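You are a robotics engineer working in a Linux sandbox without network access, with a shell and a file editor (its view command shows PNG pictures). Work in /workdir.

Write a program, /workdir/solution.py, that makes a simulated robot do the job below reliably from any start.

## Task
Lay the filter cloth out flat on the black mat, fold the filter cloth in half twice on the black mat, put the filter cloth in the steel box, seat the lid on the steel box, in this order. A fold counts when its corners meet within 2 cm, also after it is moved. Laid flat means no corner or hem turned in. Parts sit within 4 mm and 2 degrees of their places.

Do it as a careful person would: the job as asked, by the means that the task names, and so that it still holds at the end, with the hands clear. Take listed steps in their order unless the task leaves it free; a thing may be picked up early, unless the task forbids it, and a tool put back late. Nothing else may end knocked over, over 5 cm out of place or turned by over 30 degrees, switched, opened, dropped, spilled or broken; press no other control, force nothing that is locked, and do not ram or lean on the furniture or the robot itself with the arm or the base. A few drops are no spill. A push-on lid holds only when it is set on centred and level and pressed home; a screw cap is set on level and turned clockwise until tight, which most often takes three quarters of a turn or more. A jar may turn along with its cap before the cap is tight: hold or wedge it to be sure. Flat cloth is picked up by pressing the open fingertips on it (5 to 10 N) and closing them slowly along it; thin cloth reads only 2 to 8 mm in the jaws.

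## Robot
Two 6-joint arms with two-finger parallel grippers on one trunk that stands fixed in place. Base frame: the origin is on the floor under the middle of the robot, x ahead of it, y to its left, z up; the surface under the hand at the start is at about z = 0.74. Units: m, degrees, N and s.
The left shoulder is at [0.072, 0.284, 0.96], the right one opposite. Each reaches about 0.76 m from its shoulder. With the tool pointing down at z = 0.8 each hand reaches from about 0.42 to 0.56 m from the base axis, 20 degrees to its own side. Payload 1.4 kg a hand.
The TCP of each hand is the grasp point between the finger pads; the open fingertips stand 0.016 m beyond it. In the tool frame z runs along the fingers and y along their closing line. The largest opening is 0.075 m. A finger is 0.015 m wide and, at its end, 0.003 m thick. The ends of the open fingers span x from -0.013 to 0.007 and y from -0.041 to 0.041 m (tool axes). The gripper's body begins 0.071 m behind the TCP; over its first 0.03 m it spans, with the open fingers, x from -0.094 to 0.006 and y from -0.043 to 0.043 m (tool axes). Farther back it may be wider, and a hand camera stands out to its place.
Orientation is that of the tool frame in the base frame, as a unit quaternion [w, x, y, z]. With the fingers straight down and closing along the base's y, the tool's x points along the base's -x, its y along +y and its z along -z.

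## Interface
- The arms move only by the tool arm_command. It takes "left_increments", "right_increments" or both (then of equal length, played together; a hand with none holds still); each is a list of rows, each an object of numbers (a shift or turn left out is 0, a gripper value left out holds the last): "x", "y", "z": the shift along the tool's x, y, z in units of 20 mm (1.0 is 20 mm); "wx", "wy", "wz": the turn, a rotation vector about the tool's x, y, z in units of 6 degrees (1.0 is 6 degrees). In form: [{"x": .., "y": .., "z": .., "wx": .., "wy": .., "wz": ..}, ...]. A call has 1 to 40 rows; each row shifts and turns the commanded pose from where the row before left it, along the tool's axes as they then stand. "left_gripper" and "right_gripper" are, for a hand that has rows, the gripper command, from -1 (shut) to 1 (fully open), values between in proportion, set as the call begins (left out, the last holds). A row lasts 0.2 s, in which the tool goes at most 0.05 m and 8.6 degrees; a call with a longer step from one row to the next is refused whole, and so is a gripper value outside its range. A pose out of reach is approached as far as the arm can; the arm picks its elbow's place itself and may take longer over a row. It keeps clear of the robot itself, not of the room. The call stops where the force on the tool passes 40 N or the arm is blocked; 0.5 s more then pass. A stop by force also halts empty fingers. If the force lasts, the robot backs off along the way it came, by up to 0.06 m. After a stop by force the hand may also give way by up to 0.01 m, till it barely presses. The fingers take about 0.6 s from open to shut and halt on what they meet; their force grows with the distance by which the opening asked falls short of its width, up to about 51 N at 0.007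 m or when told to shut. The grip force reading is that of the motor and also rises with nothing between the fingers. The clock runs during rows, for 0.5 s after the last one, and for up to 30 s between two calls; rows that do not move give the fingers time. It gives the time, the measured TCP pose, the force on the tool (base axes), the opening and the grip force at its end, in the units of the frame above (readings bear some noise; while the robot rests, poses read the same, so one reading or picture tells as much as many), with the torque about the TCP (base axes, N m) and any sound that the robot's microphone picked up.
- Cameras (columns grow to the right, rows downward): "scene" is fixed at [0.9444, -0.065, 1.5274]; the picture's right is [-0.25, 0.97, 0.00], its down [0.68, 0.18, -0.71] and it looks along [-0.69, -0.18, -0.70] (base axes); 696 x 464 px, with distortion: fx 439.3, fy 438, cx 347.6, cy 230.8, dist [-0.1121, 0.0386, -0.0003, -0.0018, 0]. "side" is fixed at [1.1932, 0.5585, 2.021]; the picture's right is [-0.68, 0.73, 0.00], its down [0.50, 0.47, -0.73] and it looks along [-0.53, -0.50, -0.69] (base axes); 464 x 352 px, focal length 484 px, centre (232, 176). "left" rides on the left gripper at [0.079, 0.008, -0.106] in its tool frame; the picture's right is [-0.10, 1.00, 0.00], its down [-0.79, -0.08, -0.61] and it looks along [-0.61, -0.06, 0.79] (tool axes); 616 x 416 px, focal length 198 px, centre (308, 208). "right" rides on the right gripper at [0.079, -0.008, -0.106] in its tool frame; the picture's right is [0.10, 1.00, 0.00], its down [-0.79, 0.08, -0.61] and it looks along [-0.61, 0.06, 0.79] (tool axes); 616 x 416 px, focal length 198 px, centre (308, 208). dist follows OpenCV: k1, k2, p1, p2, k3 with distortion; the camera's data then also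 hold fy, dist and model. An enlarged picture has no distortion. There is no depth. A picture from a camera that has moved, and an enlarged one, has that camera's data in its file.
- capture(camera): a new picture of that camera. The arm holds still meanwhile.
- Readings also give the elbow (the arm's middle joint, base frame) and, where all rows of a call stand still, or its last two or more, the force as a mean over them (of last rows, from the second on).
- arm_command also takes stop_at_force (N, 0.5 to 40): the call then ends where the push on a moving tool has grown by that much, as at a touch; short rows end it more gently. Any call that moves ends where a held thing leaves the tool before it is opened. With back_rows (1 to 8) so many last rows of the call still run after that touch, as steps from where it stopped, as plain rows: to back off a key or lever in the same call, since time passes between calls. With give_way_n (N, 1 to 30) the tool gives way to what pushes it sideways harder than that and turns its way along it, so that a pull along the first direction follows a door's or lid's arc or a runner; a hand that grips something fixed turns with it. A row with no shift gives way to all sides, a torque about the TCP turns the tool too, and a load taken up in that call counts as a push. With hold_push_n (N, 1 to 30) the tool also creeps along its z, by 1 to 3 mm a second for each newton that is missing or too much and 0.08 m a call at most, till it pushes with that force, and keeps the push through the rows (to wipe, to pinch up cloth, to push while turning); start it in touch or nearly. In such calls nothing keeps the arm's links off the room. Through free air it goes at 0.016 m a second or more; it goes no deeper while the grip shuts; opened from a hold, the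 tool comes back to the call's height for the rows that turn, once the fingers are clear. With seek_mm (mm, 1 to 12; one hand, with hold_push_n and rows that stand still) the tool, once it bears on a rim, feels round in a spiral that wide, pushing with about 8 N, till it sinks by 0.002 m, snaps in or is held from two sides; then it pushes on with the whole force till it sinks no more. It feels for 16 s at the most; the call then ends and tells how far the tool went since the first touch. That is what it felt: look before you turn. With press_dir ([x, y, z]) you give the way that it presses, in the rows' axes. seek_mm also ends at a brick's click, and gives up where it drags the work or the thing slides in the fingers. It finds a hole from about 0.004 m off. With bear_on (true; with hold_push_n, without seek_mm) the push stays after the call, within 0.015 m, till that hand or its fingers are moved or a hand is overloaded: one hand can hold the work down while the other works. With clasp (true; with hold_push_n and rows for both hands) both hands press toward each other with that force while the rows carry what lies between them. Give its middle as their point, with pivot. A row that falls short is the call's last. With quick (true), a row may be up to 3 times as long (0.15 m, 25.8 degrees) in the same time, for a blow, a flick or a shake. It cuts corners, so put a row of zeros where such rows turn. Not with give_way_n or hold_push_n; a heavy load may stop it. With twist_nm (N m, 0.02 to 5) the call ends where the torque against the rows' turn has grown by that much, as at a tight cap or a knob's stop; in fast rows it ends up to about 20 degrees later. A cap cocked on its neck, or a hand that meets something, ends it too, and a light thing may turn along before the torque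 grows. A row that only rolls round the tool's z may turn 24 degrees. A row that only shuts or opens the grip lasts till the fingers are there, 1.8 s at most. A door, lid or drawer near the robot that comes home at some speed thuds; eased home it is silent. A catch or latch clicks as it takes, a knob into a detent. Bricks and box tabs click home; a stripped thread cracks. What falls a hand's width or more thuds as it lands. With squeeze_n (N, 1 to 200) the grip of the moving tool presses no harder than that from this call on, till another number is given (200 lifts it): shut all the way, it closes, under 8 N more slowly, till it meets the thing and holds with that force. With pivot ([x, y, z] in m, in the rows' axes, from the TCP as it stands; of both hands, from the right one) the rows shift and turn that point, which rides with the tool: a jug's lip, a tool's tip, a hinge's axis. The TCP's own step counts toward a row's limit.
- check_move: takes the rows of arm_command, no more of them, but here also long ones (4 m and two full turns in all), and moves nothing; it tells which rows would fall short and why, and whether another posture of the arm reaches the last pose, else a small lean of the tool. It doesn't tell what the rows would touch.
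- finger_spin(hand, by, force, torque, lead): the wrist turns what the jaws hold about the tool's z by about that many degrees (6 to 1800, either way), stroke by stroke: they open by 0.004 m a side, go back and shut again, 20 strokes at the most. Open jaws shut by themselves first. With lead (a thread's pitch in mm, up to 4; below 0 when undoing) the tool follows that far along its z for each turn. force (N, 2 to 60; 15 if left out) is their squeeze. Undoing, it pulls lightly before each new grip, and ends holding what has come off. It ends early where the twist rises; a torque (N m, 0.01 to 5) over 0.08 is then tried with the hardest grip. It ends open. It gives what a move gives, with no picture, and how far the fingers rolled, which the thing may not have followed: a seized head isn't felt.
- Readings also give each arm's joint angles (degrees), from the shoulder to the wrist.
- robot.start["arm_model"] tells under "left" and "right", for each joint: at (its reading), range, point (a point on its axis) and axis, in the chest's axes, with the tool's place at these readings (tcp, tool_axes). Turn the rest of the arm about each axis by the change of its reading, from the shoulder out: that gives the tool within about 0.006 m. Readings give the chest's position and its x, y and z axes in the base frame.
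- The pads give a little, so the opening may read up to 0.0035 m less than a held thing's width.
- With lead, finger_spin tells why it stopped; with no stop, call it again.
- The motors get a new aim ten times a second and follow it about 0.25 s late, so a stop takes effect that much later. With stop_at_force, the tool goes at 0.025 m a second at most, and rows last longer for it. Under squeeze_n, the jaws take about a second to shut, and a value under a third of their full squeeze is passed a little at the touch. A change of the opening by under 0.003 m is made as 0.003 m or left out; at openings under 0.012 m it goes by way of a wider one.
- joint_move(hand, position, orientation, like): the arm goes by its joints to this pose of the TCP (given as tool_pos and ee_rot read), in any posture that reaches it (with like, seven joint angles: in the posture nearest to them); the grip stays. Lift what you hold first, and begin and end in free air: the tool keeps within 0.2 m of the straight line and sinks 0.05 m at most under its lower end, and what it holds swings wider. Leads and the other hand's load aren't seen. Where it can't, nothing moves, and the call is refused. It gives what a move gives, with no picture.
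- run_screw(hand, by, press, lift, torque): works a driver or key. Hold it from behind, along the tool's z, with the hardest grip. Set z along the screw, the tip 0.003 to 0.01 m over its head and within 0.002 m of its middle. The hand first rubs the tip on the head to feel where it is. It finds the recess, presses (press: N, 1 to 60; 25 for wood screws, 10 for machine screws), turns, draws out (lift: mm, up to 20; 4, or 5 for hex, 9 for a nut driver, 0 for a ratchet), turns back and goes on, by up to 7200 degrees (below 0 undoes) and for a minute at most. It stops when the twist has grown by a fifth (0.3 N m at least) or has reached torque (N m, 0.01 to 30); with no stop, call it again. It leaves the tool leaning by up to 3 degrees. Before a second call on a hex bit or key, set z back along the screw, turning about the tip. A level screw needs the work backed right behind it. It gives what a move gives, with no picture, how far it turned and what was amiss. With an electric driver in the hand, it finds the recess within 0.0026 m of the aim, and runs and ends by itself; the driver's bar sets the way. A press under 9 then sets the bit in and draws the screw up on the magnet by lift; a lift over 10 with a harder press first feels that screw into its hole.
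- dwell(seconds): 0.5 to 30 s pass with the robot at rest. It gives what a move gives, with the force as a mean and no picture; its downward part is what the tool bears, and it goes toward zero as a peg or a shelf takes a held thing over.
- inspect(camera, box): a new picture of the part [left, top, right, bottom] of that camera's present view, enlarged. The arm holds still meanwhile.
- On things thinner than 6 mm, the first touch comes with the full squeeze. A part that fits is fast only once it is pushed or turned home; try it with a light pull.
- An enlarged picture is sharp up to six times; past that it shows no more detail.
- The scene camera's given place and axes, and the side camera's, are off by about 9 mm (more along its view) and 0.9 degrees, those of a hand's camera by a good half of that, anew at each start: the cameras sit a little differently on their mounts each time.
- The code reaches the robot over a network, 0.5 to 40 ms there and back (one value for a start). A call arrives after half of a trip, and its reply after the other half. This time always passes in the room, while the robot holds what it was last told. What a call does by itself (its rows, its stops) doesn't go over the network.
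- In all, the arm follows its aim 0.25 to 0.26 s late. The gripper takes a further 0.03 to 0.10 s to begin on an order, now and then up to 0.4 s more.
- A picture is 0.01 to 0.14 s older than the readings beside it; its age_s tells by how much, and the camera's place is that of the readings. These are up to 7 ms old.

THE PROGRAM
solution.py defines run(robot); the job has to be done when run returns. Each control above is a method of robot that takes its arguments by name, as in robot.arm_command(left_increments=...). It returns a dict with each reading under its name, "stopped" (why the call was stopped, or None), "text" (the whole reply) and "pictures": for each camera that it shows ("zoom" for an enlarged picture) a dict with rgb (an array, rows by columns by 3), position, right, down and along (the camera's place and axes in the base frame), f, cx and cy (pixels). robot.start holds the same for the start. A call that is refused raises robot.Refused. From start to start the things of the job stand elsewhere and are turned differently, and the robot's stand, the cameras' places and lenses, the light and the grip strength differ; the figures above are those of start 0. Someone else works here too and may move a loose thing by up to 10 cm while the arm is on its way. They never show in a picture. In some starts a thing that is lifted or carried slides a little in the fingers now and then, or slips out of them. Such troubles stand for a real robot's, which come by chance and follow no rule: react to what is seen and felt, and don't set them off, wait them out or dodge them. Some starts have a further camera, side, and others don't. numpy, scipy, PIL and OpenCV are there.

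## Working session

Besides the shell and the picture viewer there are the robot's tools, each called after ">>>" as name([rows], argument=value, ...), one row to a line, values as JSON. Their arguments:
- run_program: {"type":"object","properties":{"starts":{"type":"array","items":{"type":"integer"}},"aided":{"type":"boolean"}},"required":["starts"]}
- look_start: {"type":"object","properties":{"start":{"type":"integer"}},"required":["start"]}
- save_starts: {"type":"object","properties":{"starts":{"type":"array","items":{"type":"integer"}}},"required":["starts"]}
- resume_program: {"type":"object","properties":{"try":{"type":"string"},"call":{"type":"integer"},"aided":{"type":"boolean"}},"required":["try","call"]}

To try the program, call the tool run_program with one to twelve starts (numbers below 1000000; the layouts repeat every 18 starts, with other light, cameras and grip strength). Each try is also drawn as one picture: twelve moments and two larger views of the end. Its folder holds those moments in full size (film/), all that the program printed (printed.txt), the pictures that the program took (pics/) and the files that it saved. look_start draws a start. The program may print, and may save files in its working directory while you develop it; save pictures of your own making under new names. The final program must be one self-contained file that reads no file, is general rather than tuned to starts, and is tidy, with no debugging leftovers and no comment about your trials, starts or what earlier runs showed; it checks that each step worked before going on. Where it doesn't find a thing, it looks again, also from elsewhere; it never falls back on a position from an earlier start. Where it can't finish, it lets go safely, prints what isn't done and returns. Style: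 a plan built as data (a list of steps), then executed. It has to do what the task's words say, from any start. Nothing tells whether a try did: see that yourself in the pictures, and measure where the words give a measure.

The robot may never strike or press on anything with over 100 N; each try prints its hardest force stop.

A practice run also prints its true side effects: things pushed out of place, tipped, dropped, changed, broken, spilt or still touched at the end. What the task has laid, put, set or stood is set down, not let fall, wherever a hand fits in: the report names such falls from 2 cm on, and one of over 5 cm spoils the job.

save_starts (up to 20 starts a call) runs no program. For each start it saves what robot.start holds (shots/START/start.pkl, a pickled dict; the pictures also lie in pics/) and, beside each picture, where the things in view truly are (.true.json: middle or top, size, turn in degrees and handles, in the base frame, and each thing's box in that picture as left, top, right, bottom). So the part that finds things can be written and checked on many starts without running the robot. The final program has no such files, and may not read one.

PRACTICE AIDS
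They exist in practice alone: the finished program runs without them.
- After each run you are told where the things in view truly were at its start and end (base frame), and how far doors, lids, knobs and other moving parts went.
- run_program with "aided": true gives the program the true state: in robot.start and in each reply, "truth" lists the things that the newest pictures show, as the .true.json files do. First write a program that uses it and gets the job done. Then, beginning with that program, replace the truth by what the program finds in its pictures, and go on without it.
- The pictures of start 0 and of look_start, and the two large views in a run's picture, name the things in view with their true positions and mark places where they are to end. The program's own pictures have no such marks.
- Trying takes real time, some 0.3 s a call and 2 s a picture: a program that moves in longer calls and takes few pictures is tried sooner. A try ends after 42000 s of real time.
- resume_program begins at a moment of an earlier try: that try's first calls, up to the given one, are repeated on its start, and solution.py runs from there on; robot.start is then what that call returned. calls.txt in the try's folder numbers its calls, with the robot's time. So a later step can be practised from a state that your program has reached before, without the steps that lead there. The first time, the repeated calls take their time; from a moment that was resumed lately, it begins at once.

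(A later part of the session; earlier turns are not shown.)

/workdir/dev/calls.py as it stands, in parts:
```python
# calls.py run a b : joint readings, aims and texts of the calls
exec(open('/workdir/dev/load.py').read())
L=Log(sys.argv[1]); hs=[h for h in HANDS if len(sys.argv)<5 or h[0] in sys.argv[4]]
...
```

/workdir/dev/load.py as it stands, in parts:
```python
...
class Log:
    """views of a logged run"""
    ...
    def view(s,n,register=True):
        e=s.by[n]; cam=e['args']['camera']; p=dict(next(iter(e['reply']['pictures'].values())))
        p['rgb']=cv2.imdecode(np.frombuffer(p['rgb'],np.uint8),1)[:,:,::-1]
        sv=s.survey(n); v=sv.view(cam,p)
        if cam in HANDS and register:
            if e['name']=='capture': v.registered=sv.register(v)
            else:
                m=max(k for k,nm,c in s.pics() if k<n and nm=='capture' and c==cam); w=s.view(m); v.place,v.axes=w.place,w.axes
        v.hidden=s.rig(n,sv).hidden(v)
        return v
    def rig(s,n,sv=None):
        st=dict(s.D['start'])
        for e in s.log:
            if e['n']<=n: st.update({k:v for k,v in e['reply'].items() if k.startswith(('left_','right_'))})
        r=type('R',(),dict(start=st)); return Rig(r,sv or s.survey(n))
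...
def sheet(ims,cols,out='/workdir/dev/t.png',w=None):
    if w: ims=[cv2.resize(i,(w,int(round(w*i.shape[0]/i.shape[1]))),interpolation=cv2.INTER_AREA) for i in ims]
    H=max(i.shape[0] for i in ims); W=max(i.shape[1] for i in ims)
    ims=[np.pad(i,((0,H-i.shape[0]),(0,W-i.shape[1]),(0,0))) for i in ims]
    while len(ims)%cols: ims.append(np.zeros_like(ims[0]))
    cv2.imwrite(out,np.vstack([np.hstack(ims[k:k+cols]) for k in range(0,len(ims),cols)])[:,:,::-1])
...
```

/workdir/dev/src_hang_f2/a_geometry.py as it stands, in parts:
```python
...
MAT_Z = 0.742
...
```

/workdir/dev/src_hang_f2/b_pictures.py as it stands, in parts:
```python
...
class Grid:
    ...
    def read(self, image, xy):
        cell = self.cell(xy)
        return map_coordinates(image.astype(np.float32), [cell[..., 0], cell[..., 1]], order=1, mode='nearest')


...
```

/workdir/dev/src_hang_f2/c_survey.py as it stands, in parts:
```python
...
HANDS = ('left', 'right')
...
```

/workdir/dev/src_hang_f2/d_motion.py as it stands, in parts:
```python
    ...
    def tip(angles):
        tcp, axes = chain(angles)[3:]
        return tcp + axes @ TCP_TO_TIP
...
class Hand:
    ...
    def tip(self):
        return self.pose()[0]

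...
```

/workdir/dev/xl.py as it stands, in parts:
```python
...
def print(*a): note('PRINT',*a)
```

View /workdir/dev/t.png

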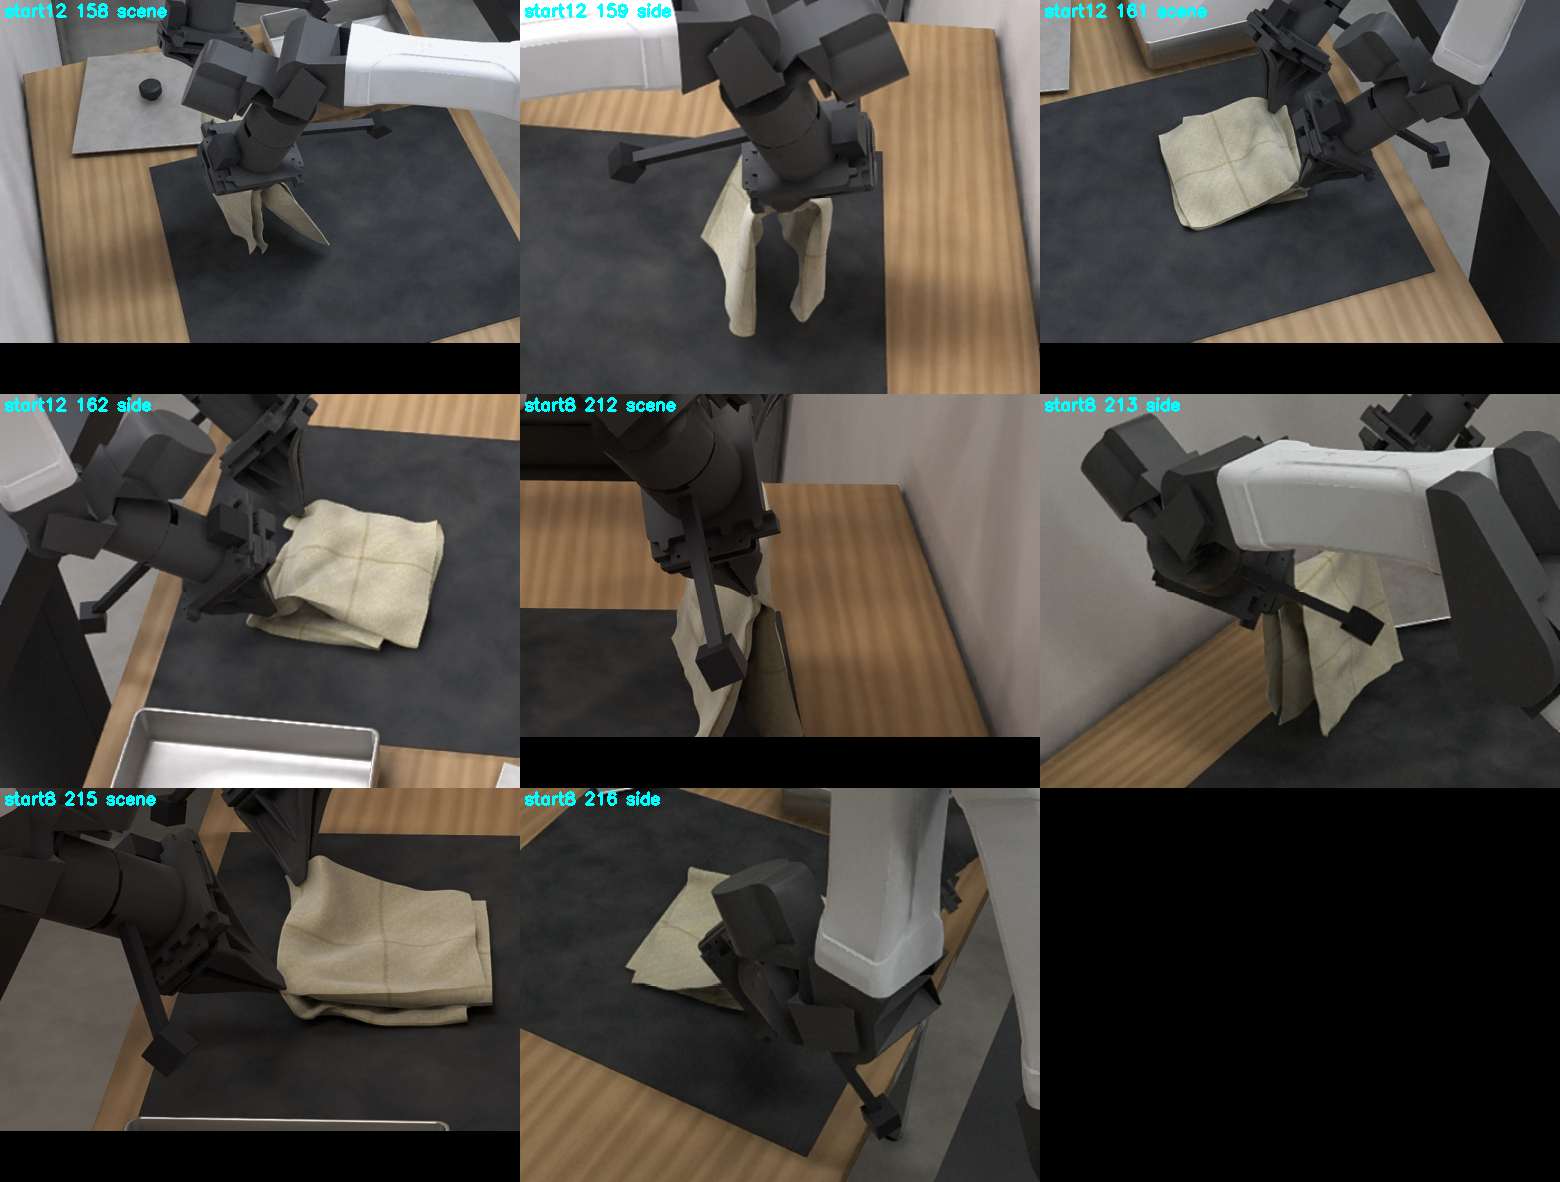

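```bash
cd /workdir && cat > dev/sh2.py <<'EOF'
# sh2.py cols w run:n,a-b ... raw pictures from several runs (non-picture calls are skipped)
exec(open('/workdir/dev/load.py').read())
cols,w=int(sys.argv[1]),int(sys.argv[2]); ims=[]; L={}
for a in sys.argv[3:]:
    run,ns=a.split(':'); G=L.setdefault(run,Log(run))
    for n in [k for p in ns.split(',') for k in range(int(p.split('-')[0]),int(p.split('-')[-1])+1)]:
        if not G.by[n]['reply'].get('pictures'): continue
        p=next(iter(G.by[n]['reply']['pictures'].values())); im=cv2.imdecode(np.frombuffer(p['rgb'],np.uint8),1)[:,:,::-1].copy()
        im=cv2.resize(im,(w,int(w*im.shape[0]/im.shape[1])),interpolation=cv2.INTER_AREA)[:int(w*.7)]
        cv2.putText(im,f"{run[4:]} {n} {G.by[n]['args']['camera']}",(4,16),0,.55,(0,255,255),2); ims.append(im)
sheet(ims,cols)
EOF
python3 dev/sh2.py 4 390 026_start4:154,162,165,167 026_start15:223,234,237,239 026_start7:167,176,178,181 026_start13:181,189,192,194
```

```text
(no output)
```

View /workdir/dev/t.png

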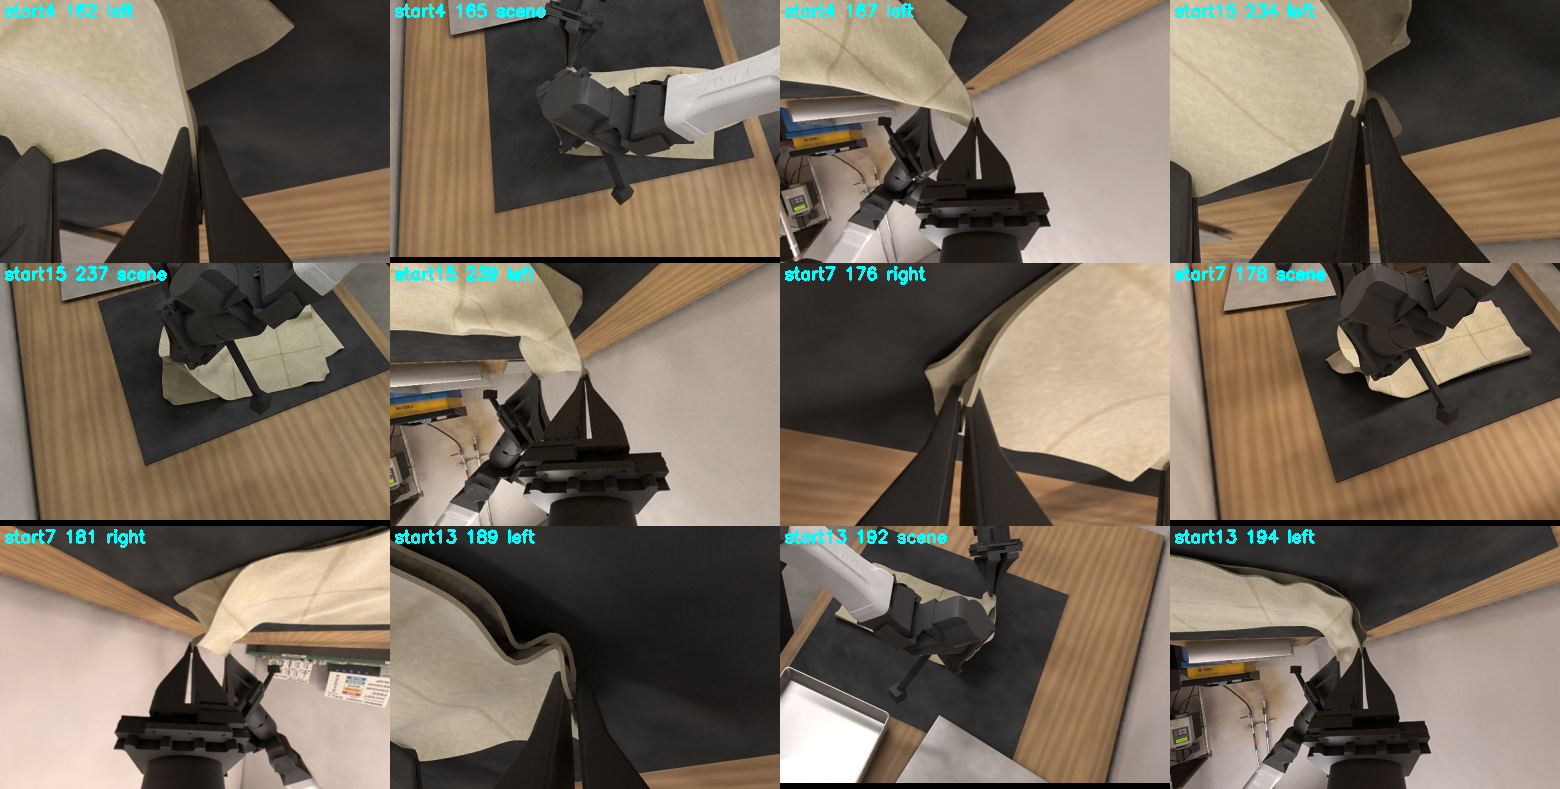

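```bash
cd /workdir && cat > dev/an51.py <<'EOF'
exec(open('/workdir/dev/load.py').read())
import os
rows=[]
for run in sorted(r for r in os.listdir('/workdir/runs') if r.startswith(sys.argv[1])):
    L=Log(run); moves=[e for e in L.log if e['name']=='arm_command']
    for p,e,nx in zip(moves,moves[1:],moves[2:]):
        a=e['args']
        if a.get('squeeze_n')!=30: continue
        R0,R1,R2=L.rig(p['n']),L.rig(e['n']),L.rig(nx['n'])
        for i,h in enumerate(HANDS):
            if h+'_increments' not in a or h+'_increments' not in nx['args']: continue
            A=[L.D['states'][k['n']+1]['hands'][i]['aim'] if k['n']+1 in L.D['states'] else None for k in (p,e,nx)]
            n=len(nx['args'][h+'_increments']); prev=L.by[nx['n']-1]['reply'].get('time_s')
            rows.append((np.degrees(R1.hands[i].q[2]),f"{run[9:]:>2} {e['n']} {h[0]} elbow {np.degrees(R0.hands[i].q[2]):.0f}>{np.degrees(R1.hands[i].q[2]):.0f}>{np.degrees(R2.hands[i].q[2]):.0f} aims {np.degrees([x[2] for x in A]).round(1)} z {(R2.hands[i].tip[2]-MAT_Z)*1e3:.0f} rows {n} extra {nx['reply']['time_s']-prev-.2*n-.5:.2f} sweepextra {e['reply']['time_s']-L.by[e['n']-1]['reply']['time_s']-.2*len(a[h+'_increments'])-.5:.2f} {nx['reply']['stopped'] or ''}"))
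for r in sorted(rows)[:48]: print(r[1])
print(len(rows),[r[1] for r in sorted(rows)[48:] if int(r[1].split(' z ')[1].split()[0])>22])
EOF
python3 dev/an51.py 026
```

```text
Traceback (most recent call last):
  File "/workdir/dev/an51.py", line 14, in <module>
    rows.append((np.degrees(R1.hands[i].q[2]),f"{run[9:]:>2} {e['n']} {h[0]} elbow {np.degrees(R0.hands[i].q[2]):.0f}>{np.degrees(R1.hands[i].q[2]):.0f}>{np.degrees(R2.hands[i].q[2]):.0f} aims {np.degrees([x[2] for x in A]).round(1)} z {(R2.hands[i].tip[2]-MAT_Z)*1e3:.0f} rows {n} extra {nx['reply']['time_s']-prev-.2*n-.5:.2f} sweepextra {e['reply']['time_s']-L.by[e['n']-1]['reply']['time_s']-.2*len(a[h+'_increments'])-.5:.2f} {nx['reply']['stopped'] or ''}"))
                                                                                                                                                                                                                                                                                                                                                                          ~~~~~~~~~~~~~~~~~~~~~~~^^^^^^^^^^
KeyError: 'time_s'
```

```bash
cd /workdir && sed -i "s/prev=L.by\[nx\['n'\]-1\]\['reply'\].get('time_s')/prev=e['reply']['time_s']/; s/ sweepextra {[^}]*}//" dev/an51.py && python3 dev/an51.py 026
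```

```text
15 271 r elbow 24>22>24 aims [30.6 27.4 29.1] z 18 rows 3 extra 0.10 
14 162 r elbow 24>25>25 aims [29.8 30.3 29.1] z 17 rows 4 extra 0.30 
15 232 r elbow 24>26>24 aims [29.8 29.8 29.1] z 30 rows 4 extra 0.60 
 8 127 r elbow 31>26>28 aims [31.7 30.  29.1] z 6 rows 3 extra 0.10 
 2 193 r elbow 32>26>26 aims [33.6 27.4 29.1] z 16 rows 2 extra 0.40 
14 55 r elbow 30>26>35 aims [31.6 27.4 34.8] z 6 rows 3 extra 0.10 
 7 105 l elbow 31>27>29 aims [32.5 27.4 29.1] z 9 rows 3 extra 0.20 
12 159 r elbow 30>27>26 aims [34.7 31.  29.1] z 17 rows 3 extra 0.40 
 1 52 r elbow 27>27>31 aims [30.2 29.7 29.1] z 10 rows 3 extra 0.10 
 7 211 r elbow 31>28>29 aims [30.1 27.4 29.1] z 15 rows 3 extra 1.90 
 4 198 r elbow 31>28>28 aims [32.7 27.4 26.9] z 17 rows 3 extra 1.30 
15 232 l elbow 32>28>26 aims [33.  29.8 26.9] z 33 rows 4 extra 0.60 
 1 149 r elbow 35>29>28 aims [36.7 32.1 27.4] z 13 rows 3 extra 0.40 
12 196 r elbow 34>29>25 aims [34.1 30.1 26.9] z 26 rows 4 extra 1.20 
12 159 l elbow 31>29>31 aims [33.8 31.7 26.9] z 14 rows 3 extra 0.40 
 2 155 l elbow 36>30>29 aims [37.1 29.8 26.9] z 11 rows 3 extra 0.20 
17 137 r elbow 26>30>30 aims [31.  35.4 33.9] z 6 rows 4 extra 0.00 
 4 160 l elbow 34>30>24 aims [37.8 33.9 26.9] z 63 rows 4 extra 0.40 
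10 109 l elbow 32>30>26 aims [32.7 30.7 26.9] z 8 rows 2 extra 0.20 
 7 64 r elbow 29>30>30 aims [30.3 29.8 26.9] z 10 rows 4 extra -0.00 
10 179 r elbow 35>30>26 aims [34.3 30.8 26.9] z 7 rows 3 extra 0.30 
 5 162 r elbow 30>30>30 aims [29.8 30.7 26.9] z 5 rows 3 extra 0.40 
13 55 r elbow 28>31>29 aims [29.8 31.4 26.9] z 15 rows 3 extra 0.10 
14 232 r elbow 29>31>31 aims [26.4 27.3 26.9] z 0 rows 4 extra 0.30 
 1 191 r elbow 34>31>27 aims [35.9 33.9 28.1] z 25 rows 3 extra 0.10 
14 162 l elbow 31>31>29 aims [30.7 29.8 26.9] z 5 rows 4 extra 0.30 
14 218 r elbow 31>31>31 aims [29.6 29.9 26.9] z 3 rows 4 extra 0.20 
 4 160 r elbow 35>31>29 aims [36.3 32.1 26.9] z 13 rows 4 extra 0.40 
 7 52 r elbow 30>31>29 aims [33.2 33.2 26.9] z 13 rows 3 extra 0.10 
15 52 r elbow 31>31>29 aims [33.4 32.6 29.9] z 19 rows 3 extra 0.10 
14 204 r elbow 28>31>31 aims [30.5 27.4 29.1] z 152 rows 11 extra -1.80 
13 187 r elbow 40>32>29 aims [39.9 31.6 27.4] z 2 rows 3 extra 0.20 
 1 80 l elbow 29>32>29 aims [29.8 34.  26.9] z 17 rows 3 extra 0.10 
 2 79 r elbow 31>32>30 aims [32.1 35.1 27.9] z 5 rows 3 extra 0.10 
 5 162 l elbow 36>32>26 aims [37.4 32.6 26.9] z 16 rows 3 extra 0.40 
13 226 r elbow 40>32>33 aims [39.8 33.7 33.4] z 11 rows 3 extra 0.10 
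 4 82 l elbow 26>32>22 aims [29.8 35.  26.9] z 26 rows 3 extra 0.20 
 5 199 r elbow 29>33>24 aims [28.9 33.7 27.3] z -0 rows 3 extra 1.60 
 7 173 l elbow 31>33>32 aims [31.4 33.1 29.2] z 5 rows 3 extra 0.30 
13 187 l elbow 38>33>30 aims [39.2 35.5 28.3] z 8 rows 3 extra 0.20 
 2 143 l elbow 38>34>30 aims [39.8 37.2 30.1] z 15 rows 3 extra 0.80 stopped in row 3 (left hand): the held thing left the tool; the commanded pose is now the measured one
10 179 l elbow 39>34>27 aims [40.1 33.9 27.7] z 13 rows 3 extra 0.30 
17 113 r elbow 29>34>28 aims [31.6 37.8 26.9] z 12 rows 3 extra 0.10 
 2 143 r elbow 36>34>32 aims [37.1 35.7 31.6] z 10 rows 3 extra 0.80 stopped in row 3 (left hand): the held thing left the tool; the commanded pose is now the measured one
 8 127 l elbow 34>35>28 aims [33.3 36.5 29.3] z 8 rows 3 extra 0.10 
15 135 l elbow 28>36>42 aims [29.8 37.7 42.7] z 7 rows 3 extra 0.10 
 7 173 r elbow 35>36>35 aims [36.5 34.4 32.2] z 6 rows 3 extra 0.30 
13 109 r elbow 35>36>34 aims [37.6 36.5 32.7] z 14 rows 3 extra -0.00 
136 []
```

```bash
cd /workdir && ls && wc -l src/*.py
```

```text
dev
pics
runs
shots
solution.py
src
start0
   146 src/a_geometry.py
   173 src/b_pictures.py
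   167 src/c_survey.py
   374 src/d_motion.py
    53 src/e_setup.py
   155 src/f_cloth_vision.py
   167 src/f_steel_vision.py
   244 src/g_cloth_hands.py
   323 src/h_cloth_steps.py
    41 src/i_box.py
   199 src/j_lid.py
    96 src/y_job.py
    11 src/z_run.py
  2149 total
```

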